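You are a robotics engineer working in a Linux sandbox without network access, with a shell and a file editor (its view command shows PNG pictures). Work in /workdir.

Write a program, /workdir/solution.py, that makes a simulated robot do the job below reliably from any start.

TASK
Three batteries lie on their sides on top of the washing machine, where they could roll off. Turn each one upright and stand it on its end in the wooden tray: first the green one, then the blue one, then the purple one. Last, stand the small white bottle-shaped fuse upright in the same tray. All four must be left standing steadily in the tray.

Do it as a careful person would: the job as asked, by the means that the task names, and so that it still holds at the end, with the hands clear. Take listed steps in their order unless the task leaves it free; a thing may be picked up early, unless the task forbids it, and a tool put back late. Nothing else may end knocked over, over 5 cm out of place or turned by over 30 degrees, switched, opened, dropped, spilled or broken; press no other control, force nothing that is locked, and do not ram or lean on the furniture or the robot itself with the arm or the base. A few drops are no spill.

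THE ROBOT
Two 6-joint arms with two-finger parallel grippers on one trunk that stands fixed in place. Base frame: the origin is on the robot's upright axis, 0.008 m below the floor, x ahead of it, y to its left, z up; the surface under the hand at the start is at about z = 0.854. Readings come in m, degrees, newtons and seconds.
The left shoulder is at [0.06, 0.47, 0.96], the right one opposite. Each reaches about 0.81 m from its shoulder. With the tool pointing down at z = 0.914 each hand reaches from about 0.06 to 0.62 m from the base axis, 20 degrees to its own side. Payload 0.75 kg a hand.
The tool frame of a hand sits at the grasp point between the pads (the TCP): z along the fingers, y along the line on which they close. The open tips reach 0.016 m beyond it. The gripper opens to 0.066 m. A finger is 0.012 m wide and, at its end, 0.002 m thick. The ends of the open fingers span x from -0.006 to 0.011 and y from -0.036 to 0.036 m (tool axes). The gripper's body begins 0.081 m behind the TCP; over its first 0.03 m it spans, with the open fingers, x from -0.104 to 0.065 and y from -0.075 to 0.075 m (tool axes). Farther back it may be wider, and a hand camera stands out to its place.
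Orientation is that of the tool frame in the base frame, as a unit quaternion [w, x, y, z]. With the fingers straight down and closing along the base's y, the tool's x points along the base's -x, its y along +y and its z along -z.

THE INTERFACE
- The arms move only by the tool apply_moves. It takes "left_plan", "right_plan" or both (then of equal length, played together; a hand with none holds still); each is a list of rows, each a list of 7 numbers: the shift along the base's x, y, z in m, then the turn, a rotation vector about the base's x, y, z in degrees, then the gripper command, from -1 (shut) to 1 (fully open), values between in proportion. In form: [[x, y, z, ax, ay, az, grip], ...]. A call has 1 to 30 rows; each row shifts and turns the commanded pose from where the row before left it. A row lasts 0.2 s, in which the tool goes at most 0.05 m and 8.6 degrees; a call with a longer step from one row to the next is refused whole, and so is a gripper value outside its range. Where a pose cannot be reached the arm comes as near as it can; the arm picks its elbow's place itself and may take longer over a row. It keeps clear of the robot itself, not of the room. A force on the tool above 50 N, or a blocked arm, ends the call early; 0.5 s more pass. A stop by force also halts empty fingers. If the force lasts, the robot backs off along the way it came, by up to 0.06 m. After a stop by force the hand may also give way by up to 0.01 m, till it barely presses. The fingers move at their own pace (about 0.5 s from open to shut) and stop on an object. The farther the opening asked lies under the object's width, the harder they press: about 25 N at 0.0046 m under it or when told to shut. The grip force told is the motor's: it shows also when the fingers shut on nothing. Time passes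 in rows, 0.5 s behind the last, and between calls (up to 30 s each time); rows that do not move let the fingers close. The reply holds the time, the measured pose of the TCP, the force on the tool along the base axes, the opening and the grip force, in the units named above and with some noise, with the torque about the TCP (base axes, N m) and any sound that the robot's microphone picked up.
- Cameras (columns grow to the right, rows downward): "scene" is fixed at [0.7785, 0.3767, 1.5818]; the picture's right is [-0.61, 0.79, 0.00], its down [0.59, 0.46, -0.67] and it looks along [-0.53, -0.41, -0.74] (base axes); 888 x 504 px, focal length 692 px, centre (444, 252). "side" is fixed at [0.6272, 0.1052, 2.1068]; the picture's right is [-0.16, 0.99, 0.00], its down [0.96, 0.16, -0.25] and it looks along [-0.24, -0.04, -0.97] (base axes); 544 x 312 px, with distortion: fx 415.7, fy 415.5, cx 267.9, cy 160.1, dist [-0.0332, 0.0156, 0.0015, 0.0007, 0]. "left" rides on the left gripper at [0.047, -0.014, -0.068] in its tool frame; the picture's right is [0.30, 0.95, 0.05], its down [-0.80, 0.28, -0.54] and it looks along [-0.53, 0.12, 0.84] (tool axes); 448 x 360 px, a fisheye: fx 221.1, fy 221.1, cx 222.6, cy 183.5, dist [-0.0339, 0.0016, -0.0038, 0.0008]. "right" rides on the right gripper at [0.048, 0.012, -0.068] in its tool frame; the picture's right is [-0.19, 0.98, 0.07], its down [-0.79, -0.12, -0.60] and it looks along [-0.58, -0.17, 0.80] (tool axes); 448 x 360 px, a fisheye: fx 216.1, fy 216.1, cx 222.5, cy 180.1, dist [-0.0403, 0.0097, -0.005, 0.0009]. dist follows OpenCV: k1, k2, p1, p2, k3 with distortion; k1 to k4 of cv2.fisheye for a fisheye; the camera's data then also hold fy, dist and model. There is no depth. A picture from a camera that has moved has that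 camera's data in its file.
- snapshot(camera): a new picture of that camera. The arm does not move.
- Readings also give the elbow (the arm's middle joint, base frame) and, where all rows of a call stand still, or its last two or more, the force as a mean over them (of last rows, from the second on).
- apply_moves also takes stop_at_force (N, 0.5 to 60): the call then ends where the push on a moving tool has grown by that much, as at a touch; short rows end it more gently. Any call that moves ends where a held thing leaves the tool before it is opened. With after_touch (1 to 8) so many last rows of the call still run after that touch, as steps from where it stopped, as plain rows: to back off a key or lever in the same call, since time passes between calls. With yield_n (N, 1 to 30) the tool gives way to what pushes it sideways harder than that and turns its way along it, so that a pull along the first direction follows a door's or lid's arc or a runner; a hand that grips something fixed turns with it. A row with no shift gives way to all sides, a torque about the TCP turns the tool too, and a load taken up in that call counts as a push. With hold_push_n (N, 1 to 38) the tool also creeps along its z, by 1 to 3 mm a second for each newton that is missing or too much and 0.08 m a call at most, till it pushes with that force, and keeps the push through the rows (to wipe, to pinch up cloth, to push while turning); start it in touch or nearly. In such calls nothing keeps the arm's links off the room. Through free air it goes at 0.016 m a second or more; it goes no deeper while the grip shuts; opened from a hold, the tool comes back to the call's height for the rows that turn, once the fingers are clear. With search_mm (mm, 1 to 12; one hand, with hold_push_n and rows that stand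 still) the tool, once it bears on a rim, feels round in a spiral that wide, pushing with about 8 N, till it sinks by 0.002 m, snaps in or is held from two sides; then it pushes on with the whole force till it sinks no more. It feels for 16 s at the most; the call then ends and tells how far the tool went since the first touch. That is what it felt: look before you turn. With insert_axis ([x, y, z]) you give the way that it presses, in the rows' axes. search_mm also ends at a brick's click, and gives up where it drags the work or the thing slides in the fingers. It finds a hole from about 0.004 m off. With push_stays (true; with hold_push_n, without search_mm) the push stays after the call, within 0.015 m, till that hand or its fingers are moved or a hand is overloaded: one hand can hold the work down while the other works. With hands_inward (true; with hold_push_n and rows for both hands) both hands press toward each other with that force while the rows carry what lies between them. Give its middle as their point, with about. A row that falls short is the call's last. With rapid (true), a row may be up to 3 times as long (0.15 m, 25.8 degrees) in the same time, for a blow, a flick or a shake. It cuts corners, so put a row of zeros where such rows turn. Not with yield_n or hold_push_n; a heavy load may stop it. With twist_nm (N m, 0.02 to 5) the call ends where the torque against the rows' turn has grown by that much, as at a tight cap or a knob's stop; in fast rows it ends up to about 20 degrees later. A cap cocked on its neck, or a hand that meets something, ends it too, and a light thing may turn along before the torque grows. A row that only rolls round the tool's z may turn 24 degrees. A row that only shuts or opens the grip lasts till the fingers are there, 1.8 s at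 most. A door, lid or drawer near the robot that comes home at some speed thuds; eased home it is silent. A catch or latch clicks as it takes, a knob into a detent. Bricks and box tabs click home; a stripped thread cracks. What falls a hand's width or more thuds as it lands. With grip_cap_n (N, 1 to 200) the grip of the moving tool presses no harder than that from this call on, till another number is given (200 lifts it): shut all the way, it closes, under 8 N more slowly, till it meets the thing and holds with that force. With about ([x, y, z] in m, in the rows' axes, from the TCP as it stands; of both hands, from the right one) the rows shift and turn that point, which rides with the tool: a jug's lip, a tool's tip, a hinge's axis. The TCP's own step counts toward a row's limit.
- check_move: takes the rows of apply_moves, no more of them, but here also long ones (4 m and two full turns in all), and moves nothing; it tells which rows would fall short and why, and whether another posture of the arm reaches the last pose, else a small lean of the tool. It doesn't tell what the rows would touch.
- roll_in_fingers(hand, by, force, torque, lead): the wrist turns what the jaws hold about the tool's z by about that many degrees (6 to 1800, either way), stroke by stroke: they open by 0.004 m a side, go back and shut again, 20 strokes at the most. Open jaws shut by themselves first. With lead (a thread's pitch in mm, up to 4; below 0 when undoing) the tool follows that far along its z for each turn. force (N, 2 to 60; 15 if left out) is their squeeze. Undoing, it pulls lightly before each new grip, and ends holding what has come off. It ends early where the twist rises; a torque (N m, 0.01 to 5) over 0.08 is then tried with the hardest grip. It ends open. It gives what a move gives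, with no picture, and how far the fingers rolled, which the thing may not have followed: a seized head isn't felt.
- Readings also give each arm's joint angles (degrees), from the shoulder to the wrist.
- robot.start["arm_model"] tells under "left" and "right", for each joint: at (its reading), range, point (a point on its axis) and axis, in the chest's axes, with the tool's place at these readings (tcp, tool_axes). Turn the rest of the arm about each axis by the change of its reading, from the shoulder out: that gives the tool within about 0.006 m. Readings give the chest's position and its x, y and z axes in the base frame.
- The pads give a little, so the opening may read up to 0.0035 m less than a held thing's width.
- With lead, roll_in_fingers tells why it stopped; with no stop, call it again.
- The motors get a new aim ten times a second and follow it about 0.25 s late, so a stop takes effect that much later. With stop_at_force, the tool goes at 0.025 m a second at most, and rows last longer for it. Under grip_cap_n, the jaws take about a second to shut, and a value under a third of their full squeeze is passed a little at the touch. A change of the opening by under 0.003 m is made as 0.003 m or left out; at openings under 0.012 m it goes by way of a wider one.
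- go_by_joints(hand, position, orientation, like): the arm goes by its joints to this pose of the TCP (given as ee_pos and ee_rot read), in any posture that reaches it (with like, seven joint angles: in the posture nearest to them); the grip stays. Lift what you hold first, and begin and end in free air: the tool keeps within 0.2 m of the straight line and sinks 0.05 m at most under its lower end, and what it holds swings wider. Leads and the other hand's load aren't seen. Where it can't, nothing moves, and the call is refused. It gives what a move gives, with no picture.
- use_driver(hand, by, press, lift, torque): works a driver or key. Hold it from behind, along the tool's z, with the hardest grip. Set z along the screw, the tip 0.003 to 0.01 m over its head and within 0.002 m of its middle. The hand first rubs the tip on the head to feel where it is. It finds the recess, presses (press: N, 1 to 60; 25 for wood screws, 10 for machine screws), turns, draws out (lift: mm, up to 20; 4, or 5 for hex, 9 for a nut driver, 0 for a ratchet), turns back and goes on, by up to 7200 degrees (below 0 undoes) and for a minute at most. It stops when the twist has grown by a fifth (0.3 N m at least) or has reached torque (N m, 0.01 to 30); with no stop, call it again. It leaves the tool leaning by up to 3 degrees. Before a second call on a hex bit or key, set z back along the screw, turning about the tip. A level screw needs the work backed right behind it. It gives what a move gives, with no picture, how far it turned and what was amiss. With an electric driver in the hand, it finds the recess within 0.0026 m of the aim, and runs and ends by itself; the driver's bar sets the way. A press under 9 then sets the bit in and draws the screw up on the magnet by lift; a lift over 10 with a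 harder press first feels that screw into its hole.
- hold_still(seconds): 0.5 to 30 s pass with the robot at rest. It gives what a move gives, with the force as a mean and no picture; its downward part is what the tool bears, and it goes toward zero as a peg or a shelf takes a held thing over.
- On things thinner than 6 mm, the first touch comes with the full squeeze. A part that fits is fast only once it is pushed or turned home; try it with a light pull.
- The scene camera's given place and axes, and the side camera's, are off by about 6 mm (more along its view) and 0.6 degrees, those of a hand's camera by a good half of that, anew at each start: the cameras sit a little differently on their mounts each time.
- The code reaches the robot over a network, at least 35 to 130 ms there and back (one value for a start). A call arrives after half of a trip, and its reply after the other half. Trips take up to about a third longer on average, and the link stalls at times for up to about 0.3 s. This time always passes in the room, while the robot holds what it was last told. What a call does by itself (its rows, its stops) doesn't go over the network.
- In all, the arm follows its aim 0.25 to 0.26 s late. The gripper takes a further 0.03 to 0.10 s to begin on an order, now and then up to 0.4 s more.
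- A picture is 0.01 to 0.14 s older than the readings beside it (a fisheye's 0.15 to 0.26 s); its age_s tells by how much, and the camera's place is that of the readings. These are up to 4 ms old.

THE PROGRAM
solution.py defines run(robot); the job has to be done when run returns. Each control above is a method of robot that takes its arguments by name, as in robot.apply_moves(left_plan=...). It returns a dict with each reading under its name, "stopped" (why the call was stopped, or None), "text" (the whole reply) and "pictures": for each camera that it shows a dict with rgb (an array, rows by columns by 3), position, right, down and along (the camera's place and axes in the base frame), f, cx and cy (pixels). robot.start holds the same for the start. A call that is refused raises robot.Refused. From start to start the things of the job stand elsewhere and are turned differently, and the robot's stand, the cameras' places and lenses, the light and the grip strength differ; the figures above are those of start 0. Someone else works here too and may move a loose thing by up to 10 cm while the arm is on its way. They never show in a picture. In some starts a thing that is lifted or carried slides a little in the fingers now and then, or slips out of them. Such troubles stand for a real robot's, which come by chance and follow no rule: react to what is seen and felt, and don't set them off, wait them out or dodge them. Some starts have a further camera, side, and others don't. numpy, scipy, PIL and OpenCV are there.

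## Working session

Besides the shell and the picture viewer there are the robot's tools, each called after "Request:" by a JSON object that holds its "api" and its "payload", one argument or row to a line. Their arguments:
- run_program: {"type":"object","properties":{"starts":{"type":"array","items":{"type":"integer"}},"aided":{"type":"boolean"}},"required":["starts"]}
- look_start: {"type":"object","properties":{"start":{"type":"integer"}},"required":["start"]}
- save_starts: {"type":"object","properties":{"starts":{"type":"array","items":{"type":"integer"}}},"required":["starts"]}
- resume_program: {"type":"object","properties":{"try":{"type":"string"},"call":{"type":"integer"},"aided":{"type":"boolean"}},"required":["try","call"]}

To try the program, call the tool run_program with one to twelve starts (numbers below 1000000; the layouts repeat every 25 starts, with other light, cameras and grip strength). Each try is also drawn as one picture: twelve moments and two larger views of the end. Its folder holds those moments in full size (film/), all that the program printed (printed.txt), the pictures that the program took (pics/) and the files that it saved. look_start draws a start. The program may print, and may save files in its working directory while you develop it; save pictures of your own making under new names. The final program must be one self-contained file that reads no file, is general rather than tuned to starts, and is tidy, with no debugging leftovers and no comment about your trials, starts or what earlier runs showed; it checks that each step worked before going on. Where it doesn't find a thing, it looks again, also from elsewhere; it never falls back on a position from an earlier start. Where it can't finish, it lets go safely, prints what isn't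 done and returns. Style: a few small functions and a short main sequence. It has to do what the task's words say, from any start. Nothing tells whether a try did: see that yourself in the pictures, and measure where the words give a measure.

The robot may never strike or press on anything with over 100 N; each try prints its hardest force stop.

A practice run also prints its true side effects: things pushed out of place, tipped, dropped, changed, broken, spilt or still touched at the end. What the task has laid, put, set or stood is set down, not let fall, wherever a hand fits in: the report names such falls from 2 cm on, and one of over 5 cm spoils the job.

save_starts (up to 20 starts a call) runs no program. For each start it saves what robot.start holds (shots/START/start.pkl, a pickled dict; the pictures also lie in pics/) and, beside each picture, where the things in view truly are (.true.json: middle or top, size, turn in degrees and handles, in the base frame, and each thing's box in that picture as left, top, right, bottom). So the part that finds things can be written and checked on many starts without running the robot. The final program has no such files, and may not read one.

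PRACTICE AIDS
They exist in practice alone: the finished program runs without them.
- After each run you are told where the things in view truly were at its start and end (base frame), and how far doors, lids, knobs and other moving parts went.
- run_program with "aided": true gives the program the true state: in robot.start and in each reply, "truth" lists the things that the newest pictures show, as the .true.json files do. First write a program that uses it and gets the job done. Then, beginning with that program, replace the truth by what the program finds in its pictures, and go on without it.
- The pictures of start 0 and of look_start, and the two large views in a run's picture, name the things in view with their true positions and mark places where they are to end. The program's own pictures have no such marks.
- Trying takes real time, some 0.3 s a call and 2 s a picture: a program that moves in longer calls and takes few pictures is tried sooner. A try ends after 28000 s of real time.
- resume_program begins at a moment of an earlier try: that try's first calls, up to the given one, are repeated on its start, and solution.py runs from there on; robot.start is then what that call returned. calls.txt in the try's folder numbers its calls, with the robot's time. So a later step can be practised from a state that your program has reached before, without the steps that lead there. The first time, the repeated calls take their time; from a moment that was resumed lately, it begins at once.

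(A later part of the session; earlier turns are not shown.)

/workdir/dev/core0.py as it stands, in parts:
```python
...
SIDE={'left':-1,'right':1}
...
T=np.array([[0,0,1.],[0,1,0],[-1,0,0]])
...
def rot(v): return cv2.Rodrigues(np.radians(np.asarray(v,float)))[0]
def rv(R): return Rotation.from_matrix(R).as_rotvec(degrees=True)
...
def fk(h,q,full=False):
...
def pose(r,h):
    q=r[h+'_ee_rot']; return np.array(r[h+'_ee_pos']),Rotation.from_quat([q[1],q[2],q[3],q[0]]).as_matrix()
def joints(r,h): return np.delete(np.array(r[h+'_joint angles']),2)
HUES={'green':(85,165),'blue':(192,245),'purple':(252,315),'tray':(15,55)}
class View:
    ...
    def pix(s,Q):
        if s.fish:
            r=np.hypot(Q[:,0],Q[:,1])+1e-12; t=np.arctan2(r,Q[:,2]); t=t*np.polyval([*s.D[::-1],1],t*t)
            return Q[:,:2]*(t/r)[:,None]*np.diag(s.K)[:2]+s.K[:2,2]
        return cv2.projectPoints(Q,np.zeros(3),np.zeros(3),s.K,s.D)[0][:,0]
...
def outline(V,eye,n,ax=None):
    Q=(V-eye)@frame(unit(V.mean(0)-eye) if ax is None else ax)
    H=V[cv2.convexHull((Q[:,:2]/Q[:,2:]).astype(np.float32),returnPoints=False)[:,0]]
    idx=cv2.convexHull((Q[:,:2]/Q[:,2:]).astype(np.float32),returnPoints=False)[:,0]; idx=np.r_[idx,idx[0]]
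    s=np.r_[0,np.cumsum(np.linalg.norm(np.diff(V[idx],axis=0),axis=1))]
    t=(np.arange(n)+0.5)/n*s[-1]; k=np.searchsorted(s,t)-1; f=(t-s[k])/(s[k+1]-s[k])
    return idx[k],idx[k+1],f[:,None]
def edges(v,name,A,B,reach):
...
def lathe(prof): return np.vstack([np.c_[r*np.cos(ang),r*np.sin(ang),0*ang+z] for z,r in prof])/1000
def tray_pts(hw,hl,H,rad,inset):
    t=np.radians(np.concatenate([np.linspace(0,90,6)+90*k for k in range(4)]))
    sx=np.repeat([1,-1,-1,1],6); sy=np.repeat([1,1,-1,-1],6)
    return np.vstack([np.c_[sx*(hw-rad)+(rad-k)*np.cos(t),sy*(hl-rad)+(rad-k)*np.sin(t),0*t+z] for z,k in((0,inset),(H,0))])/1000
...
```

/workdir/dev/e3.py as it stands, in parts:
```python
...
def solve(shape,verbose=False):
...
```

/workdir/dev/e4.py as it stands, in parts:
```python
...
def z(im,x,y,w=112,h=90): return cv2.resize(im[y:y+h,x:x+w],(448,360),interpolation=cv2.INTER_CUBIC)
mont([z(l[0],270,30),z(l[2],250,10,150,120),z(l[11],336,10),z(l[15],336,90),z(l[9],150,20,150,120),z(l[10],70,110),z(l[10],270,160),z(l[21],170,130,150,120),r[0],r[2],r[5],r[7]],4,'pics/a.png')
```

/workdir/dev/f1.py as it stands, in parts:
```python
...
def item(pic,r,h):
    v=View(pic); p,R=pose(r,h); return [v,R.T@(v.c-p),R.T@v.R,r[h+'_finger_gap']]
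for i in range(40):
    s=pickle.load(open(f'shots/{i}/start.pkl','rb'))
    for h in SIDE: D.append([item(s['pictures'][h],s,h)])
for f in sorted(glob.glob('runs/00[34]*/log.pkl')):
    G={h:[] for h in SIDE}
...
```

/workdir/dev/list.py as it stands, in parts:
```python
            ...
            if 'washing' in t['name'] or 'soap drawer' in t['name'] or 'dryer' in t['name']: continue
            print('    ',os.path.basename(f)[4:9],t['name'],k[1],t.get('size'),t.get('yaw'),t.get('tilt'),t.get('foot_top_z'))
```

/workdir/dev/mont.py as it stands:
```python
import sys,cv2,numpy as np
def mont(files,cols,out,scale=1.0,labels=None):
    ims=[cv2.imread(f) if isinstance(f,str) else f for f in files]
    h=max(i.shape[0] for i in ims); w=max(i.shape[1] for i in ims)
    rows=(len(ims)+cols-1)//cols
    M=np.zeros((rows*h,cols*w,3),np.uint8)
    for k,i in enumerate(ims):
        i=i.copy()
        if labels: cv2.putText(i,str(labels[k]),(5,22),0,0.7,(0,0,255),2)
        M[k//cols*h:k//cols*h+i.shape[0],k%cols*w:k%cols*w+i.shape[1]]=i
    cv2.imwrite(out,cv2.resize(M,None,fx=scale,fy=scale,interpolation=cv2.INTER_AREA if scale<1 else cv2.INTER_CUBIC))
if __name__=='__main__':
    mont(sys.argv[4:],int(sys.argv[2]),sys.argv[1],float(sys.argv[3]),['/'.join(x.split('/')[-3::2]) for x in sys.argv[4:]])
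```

```bash
cd /workdir; cat > dev/f2.py <<'E'
from core0 import *
from mont import mont
FP=np.array([-2.63,7.45,1.00,-15.53,14.51,18.27,0.20,3.69,16.78])
MM=np.array([[-0.11,0.52,0.42],[-1.74,-0.84,0.45],[-5.13,-1.47,1.34],[-1.04,-0.06,0.48],[4.02,0.2,-5.24],[5.91,-1.81,-5.84],[4.87,3.22,2.55],[-2.12,-0.46,-3.31],[0.15,-2.45,-3.21],[0.46,1.19,-4.62],[-1.9,-1.18,1.35],[-1.66,-0.69,-2.15]])
SH=np.array([65,95,25,8,1, 7.1,-24.5,13, 9.,11,4,26,5,36,3.5,42])
def shapes(S): return {'tray':tray_pts(*S[:5]),'cell':lathe([(S[6],S[5]),(S[7],S[5])]),'fuse':lathe([(0,S[8]),(S[10],S[9]),(S[11],S[9]),(S[15],S[14])])}
sets=[]
for f in sorted(glob.glob('runs/00[34]*/log.pkl')):
    L=pickle.load(open(f,'rb')); n=f.split('start')[1].split('/')[0]
    tr=json.load(open(f'shots/{int(n)%25}/pics/000_scene.true.json'))['things']
    th=[]
    for nm,t in zip(['green','blue','purple'],[t for t in tr if 'cell' in t['name']]): th.append((nm,np.r_[np.array(t['centre'][:2])*1000,t['yaw']]))
    t=[t for t in tr if 'tray' in t['name'] and 'centre' in t][0]; th.append(('tray',np.r_[np.array(t['centre'][:2])*1000,t['yaw']])); top=t['foot_top_z'][0]
    t=[t for t in tr if 'fuse' in t['name']][0]; th.append(('fuse',np.r_[np.array(t['centre'][:2])*1000,0]))
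    G={h:[] for h in SIDE}
    for k,h,p,R,r in L:
        if k=='move': last=r
        if k=='snap' and h in r['pictures'] and last[h+'_finger_gap']>0.06: G[h].append((View(r['pictures'][h]),last))
    for h in SIDE: sets.append(dict(h=h,n=n,th=th,top=top,pics=G[h][:-1],m=MM[len(sets)]))
def place(nm,x,top,S):
    if nm in('tray','fuse'): return np.r_[x[:2]/1000,top],rot([0,0,x[2]]),nm
    return np.r_[x[:2]/1000,top+0.0072],rot([0,0,x[2]])@rot([90,0,0]),'cell'
def cam(s,v,r,x):
    p,R=pose(r,s['h']); Q=rot(x[3:6]); return p+x[:3]/1000+Q@(v.c-p+R@s['m']/1000),Q@v.R
def meas(s,v,c,R,reach,S,TH,names):
    sh=shapes(S); out=[]
    for j,(nm,x0) in enumerate(s['th']):
        if nm not in names: continue
        p,Q,k=place(nm,x0+TH[j],s['top'],S); V=p+sh[k]@Q.T
        a,b,f=outline(V,c,120 if k=='tray' else 30,-Z if k=='tray' else None); W=V[a]+f*(V[b]-V[a])
        u,n,ok=edges(v,nm,(W-c)@R,(V[b]-V[a])@R,min(reach,3) if k=='fuse' else reach)
        if k=='cell' and (c-p)@Q[:,2]>0.013: ok&=(a<32)|(b<32)
        ok&=((W-c)@R)[:,2]>0
        out.append((j,nm,a[ok],b[ok],f[ok],u[ok],n[ok]))
    return out
def res(s,v,c,R,E,sh,TH):
    o=[]
    for j,nm,a,b,f,u,n in E:
        p,Q,k=place(nm,s['th'][j][1]+TH[j],s['top'],None); V=sh[k]; W=p+(V[a]+f*(V[b]-V[a]))@Q.T; o.append(((v.pix((W-c)@R)-u)*n).sum(1))
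    return np.concatenate(o)
for s in sets:
    s['TH']=np.zeros((5,3)); s['x']=np.zeros((len(s['pics']),6))
    for (v,r),x in zip(s['pics'],s['x']):
        for reach,names in((45,['tray']),(30,['tray']),(15,HUES),(8,HUES),(4,HUES)):
            E=meas(s,v,*cam(s,v,r,x),reach,SH,s['TH'],names); sh=shapes(SH)
            x[:]=least_squares(lambda x:np.r_[res(s,v,*cam(s,v,r,x),E,sh,s['TH']),x/[10,10,10,4,4,4]*reach/8],x,loss='soft_l1',f_scale=reach/8).x
for it in range(4):
    n=len(SH); H=np.eye(n)*0.1; g=np.zeros(n); keep=[]; tot=[]
    for s in sets:
        N=len(s['pics']); A=np.zeros((n+15+6*N,)*2); b=np.zeros(len(A))
        for i,((v,r),x) in enumerate(zip(s['pics'],s['x'])):
            E=meas(s,v,*cam(s,v,r,x),4,SH,s['TH'],[*HUES,'fuse'])
            F=lambda d:res(s,v,*cam(s,v,r,x+d[n+15:]),E,shapes(SH+d[:n]),s['TH']+d[n:n+15].reshape(5,3))
            r0=F(np.zeros(n+21)); J=np.array([(F(d)-r0)*100 for d in np.eye(n+21)*0.01]).T; w=1/(1+(r0/0.7)**2); tot.append(abs(r0))
            ix=np.r_[:n+15,n+15+6*i:n+21+6*i]; A[np.ix_(ix,ix)]+=J.T@(J*w[:,None]); b[ix]+=J.T@(w*r0)
        ix=np.r_[n:n+15]; A[ix,ix]+=11; b[ix]+=11*s['TH'].ravel(); ix=np.r_[n+15:len(A)]; A[ix,ix]+=1e-3
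        K=np.linalg.inv(A[n:,n:]); H+=A[:n,:n]-A[:n,n:]@K@A[n:,:n]; g+=b[:n]-A[:n,n:]@K@b[n:]; keep.append((K,A[n:,:n],b[n:]))
    d=-np.linalg.solve(H,g); SH=SH+d
    for s,(K,A,b) in zip(sets,keep): e=-K@(b+A@d); s['TH']+=e[:15].reshape(5,3); s['x']+=e[15:].reshape(-1,6)
    print(SH,np.median(np.concatenate(tot)))
pickle.dump([(s['n'],s['h'],[r for v,r in s['pics']],s['x']) for s in sets],open('dev/poses.pkl','wb'))
E
time python3 dev/f2.py
cat > dev/f3.py <<'E'
from core0 import *
S=pickle.load(open('dev/poses.pkl','rb'))
def err(h,q,d,m):
    p,R=fk(h,q); p2,R2=fk(h,q+d); return np.r_[(p2-p)*1000+R@m[:3],rv(R2@rot(m[3:])@R.T)]
for mode in (0,1,2):
  print('mode',mode)
  for n,h,rs,xs in S:
    Q=[joints(r,h) for r in rs]; G=[fk(h,q,True) for q in Q]
    sig=np.r_[[3]*6,[.5]*3,[.3]*3,np.array([.2,.2,.5])*(1 if mode>0 else 1e-4),np.array([.5,.5,.5])*(1 if mode>1 else 1e-4)]
    def F(a): return np.array([err(h,q,a[:6]+np.r_[0,a[12]*(g[1]-7),a[13]*(g[2]-4),a[14]*g[3:]+a[15:18]*np.tanh(g[3:]/0.1)],a[6:12])-x for q,g,x in zip(Q,G,xs)])
    a=least_squares(lambda a:np.r_[(F(a*sig)/[.7,.7,.7,.25,.25,.25]).ravel(),a],np.zeros(18),loss='soft_l1').x*sig
    print(n,h[0],len(Q),a[:6],a[12:] if mode else a[6:12],'rms',np.sqrt((F(a)**2).mean(0)))
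E
python3 dev/f3.py
```

```text
[ 64.61  94.48  23.97   7.18   0.46   6.86 -24.16  13.25   9.32  10.77   3.14  26.50   5.00  36.00   3.95  41.01] 0.310261945272308
[ 64.39  94.19  23.79   6.63   0.20   6.77 -24.06  13.34   9.38  10.67   2.91  27.26   5.00  36.00   4.00  40.79] 0.2254776024476337
[ 64.25  94.02  23.75   6.28   0.05   6.74 -24.00  13.38   9.39  10.62   3.02  27.86   5.00  36.00   3.85  40.85] 0.21370553284315363
[ 64.15  93.90  23.77   6.01  -0.05   6.72 -23.98  13.39   9.39  10.60   3.31  28.09   5.00  36.00   3.80  40.87] 0.2083670842237523
mode 0
0 l 18 [  0.34  -0.36   0.76  -0.44  -1.30  -2.82] [  0.97   0.24  -0.25   0.03  -0.15   0.02] rms [  0.73   0.59   0.72   0.28   0.31   0.21]
0 r 10 [  2.42   0.37  -0.11  -5.30  -1.48   0.99] [  0.78   0.36  -0.32   0.24  -0.30   0.01] rms [  0.64   1.07   0.28   0.43   0.39   0.36]
26 l 11 [ -0.63  -0.25   0.53   1.70  -0.36   2.79] [  1.14   0.07  -1.22  -0.11  -0.67  -0.02] rms [  1.35   1.37   0.53   0.44   0.52   0.34]
26 r 6 [ -0.58  -0.62   0.77   1.82  -0.61  -0.69] [  0.31  -0.01  -0.21   0.17   0.33  -0.01] rms [  2.36   0.42   2.55   0.29   0.32   0.15]
29 l 11 [  0.68   0.23  -0.19  -1.50  -0.47  -0.14] [  1.81   0.10  -0.88   0.25   0.03   0.00] rms [  0.81   1.35   0.80   0.48   0.37   0.26]
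29 r 11 [  0.87  -0.77   1.89  -0.96  -3.31   0.63] [  1.63   0.11  -0.58   0.30  -0.08   0.01] rms [  1.19   1.34   0.79   0.42   0.40   0.40]
34 l 10 [  0.06   0.57  -0.81  -1.70   1.58   1.30] [  1.47  -0.64  -0.63  -0.07  -0.03  -0.01] rms [  0.93   1.40   0.89   0.61   0.45   0.26]
34 r 6 [  1.69   0.13  -0.31  -4.51  -0.57  -2.38] [  0.19  -0.15   0.11   0.23   0.34  -0.02] rms [  1.01   0.76   2.46   0.61   0.49   0.27]
43 l 7 [  0.60  -0.14   0.46  -1.05  -0.84   0.81] [  0.72   1.00  -0.13   0.25  -0.15  -0.01] rms [  0.99   1.82   2.90   0.45   0.94   0.30]
43 r 10 [  0.98   0.56  -0.64  -2.53  -0.01  -1.40] [  0.98   0.49  -2.42  -0.03  -0.08  -0.01] rms [  1.63   1.03   0.51   0.61   0.29   0.26]
55 l 10 [ -2.03  -0.91   1.22   5.59  -0.83   1.70] [  1.11   0.33  -1.34  -0.30   0.02  -0.01] rms [  1.08   0.98   0.60   0.35   0.36   0.28]
55 r 7 [  0.98   0.67  -0.51  -3.36   0.49   0.11] [  0.35   0.49   0.93   0.08   0.02   0.00] rms [  4.63   1.28   3.82   0.78   3.04   0.25]
mode 1
0 l 18 [  0.35  -0.40   0.76  -0.45  -1.30  -2.82] [  0.03   0.07  -0.07   0.00  -0.00   0.00] rms [  0.73   0.58   0.67   0.27   0.31   0.21]
0 r 10 [  2.41   0.36  -0.09  -5.31  -1.51   0.99] [  0.01   0.09  -0.22  -0.00  -0.00  -0.00] rms [  0.66   1.10   0.27   0.40   0.36   0.38]
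26 l 11 [ -0.62  -0.17   0.49   1.67  -0.33   2.81] [ -0.02   0.07  -0.12  -0.00   0.00  -0.00] rms [  1.35   1.36   0.55   0.45   0.49   0.34]
26 r 6 [ -0.58  -0.54   0.77   1.82  -0.62  -0.69] [ -0.05   0.03  -0.04   0.00  -0.00  -0.00] rms [  2.38   0.42   2.58   0.30   0.32   0.15]
29 l 11 [  0.68   0.26  -0.21  -1.52  -0.47  -0.13] [ -0.01   0.08  -0.05  -0.00   0.00  -0.00] rms [  0.79   1.35   0.78   0.49   0.36   0.26]
29 r 11 [  0.87  -0.70   1.79  -0.90  -3.28   0.65] [ -0.04   0.06   0.37  -0.00   0.00  -0.00] rms [  1.13   1.16   0.85   0.46   0.48   0.31]
34 l 10 [  0.08   0.84  -0.79  -1.74   1.57   1.34] [ -0.15  -0.09  -0.18  -0.00   0.00  -0.00] rms [  0.87   1.37   0.78   0.62   0.43   0.26]
34 r 6 [  1.71   0.24  -0.32  -4.51  -0.58  -2.37] [ -0.06   0.02   0.20   0.00  -0.00   0.00] rms [  0.98   0.72   2.40   0.66   0.52   0.25]
43 l 7 [  0.61   0.00   0.36  -1.06  -0.86   0.82] [ -0.09   0.57  -0.25  -0.00   0.00   0.00] rms [  0.96   1.73   2.40   0.48   0.96   0.32]
43 r 10 [  0.98   0.59  -0.64  -2.53  -0.01  -1.40] [ -0.00   0.03  -0.22   0.00   0.00  -0.00] rms [  1.62   1.05   0.53   0.62   0.25   0.23]
55 l 10 [ -2.03  -1.01   1.23   5.61  -0.82   1.68] [  0.06   0.02  -0.14   0.00  -0.00  -0.00] rms [  1.11   0.98   0.64   0.34   0.33   0.29]
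55 r 7 [  0.98   0.75  -0.54  -3.37   0.48   0.11] [ -0.02  -0.08   0.33   0.00   0.00   0.00] rms [  4.77   1.34   3.67   0.77   2.97   0.22]
mode 2
0 l 18 [  0.35  -0.40   0.75  -0.45  -1.30  -2.81] [  0.03   0.11  -0.19   0.09   0.02   0.08] rms [  0.73   0.58   0.66   0.28   0.30   0.21]
0 r 10 [  2.41   0.34  -0.03  -5.30  -1.56   0.99] [  0.01   0.04  -0.04  -0.16  -0.05   0.00] rms [  0.69   1.08   0.30   0.37   0.38   0.39]
26 l 11 [ -0.62  -0.17   0.52   1.66  -0.39   2.83] [ -0.02   0.02   0.02  -0.14  -0.00  -0.04] rms [  1.34   1.43   0.56   0.43   0.46   0.35]
26 r 6 [ -0.58  -0.50   0.77   1.84  -0.52  -0.68] [ -0.07   0.05  -0.18   0.08  -0.15   0.00] rms [  2.55   0.48   2.60   0.25   0.28   0.13]
29 l 11 [  0.69   0.25  -0.20  -1.53  -0.51  -0.13] [ -0.01   0.05  -0.06  -0.03   0.05  -0.04] rms [  0.79   1.37   0.78   0.48   0.36   0.26]
29 r 11 [  0.87  -0.72   1.84  -0.90  -3.40   0.64] [ -0.03   0.01   0.41  -0.11   0.09   0.00] rms [  1.09   1.21   0.83   0.40   0.48   0.34]
34 l 10 [  0.07   0.84  -0.78  -1.73   1.52   1.33] [ -0.16  -0.13  -0.07  -0.10   0.04   0.01] rms [  0.83   1.38   0.77   0.61   0.43   0.26]
34 r 6 [  1.71   0.25  -0.34  -4.52  -0.56  -2.37] [ -0.06   0.02   0.07   0.09   0.02   0.04] rms [  1.02   0.69   2.39   0.68   0.52   0.24]
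43 l 7 [  0.61  -0.02   0.38  -1.03  -1.10   0.81] [ -0.08   0.48  -0.36  -0.03   0.38   0.02] rms [  0.57   1.61   2.48   0.54   1.07   0.26]
43 r 10 [  0.98   0.58  -0.63  -2.53  -0.06  -1.40] [  0.00   0.02  -0.32   0.04   0.09  -0.06] rms [  1.62   1.05   0.53   0.61   0.28   0.23]
55 l 10 [ -2.04  -0.99   1.21   5.61  -0.76   1.69] [  0.06   0.04  -0.05  -0.03  -0.09  -0.01] rms [  1.10   0.96   0.63   0.34   0.32   0.30]
55 r 7 [  0.99   0.77  -0.61  -3.35   0.39   0.09] [ -0.02  -0.08   0.21   0.03   0.24   0.04] rms [  5.04   1.10   3.64   0.83   2.90   0.19]
real	0m14.953s
user	0m14.832s
sys	0m0.820s
```

```bash
cd /workdir; cat > dev/f4.py <<'E'
from core0 import *
from mont import mont
ims=[];st={}
for i in range(40):
    s=pickle.load(open(f'shots/{i}/start.pkl','rb'))
    for cam,d in s['pictures'].items():
        t=[t for t in json.load(open(f'shots/{i}/pics/000_{cam}.true.json'))['things'] if 'fuse' in t['name'] and 'box' in t]
        if not t: continue
        assert t[0]['tilt']==0 and t[0]['size']==[0.022,0.022,0.042]
        b=t[0]['box']; c=((b[0]+b[2])/2-.5,(b[1]+b[3])/2-.5)
        im=cv2.GaussianBlur(d['rgb'].astype(np.float32),(0,0),1.0); bg=cv2.medianBlur(d['rgb'],41).astype(np.float32)
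        l=np.log((im+4)/(bg+4)); y=l[...,0]-l[...,2]; lum=l.mean(2)
        P=lambda a:cv2.getRectSubPix(a,(64,64),c)
        st.setdefault(cam,[]).append((P(y)[30:34,30:34].mean(),P(lum)[30:34,30:34].mean()))
        if (cam=='scene' and i<24) or (cam=='right' and i<20):
            g=lambda a:np.repeat(a.clip(0,255).astype(np.uint8)[...,None],3,2)
            ims.append(cv2.resize(np.hstack([P(d['rgb'])[...,::-1],g(P(y)*700+80)]),None,fx=2,fy=2))
for k,v in st.items(): print(k,np.percentile(v,[0,10,50,90,100],axis=0).T)
mont(ims[:42],7,'pics/a.png')
E
python3 dev/f4.py
```

```text
scene [[  0.01   0.06   0.11   0.15   0.18]
 [ -0.56  -0.43  -0.18   0.04   0.09]]
right [[ -0.52   0.03   0.06   0.07   0.09]
 [ -0.12  -0.04   0.06   0.21   0.55]]
left [[ -0.18   0.04   0.07   0.09   0.10]
 [ -0.21  -0.11  -0.00   0.21   0.39]]
side [[  0.01   0.05   0.08   0.11   0.15]
 [ -0.42  -0.35  -0.19   0.07   0.16]]
```

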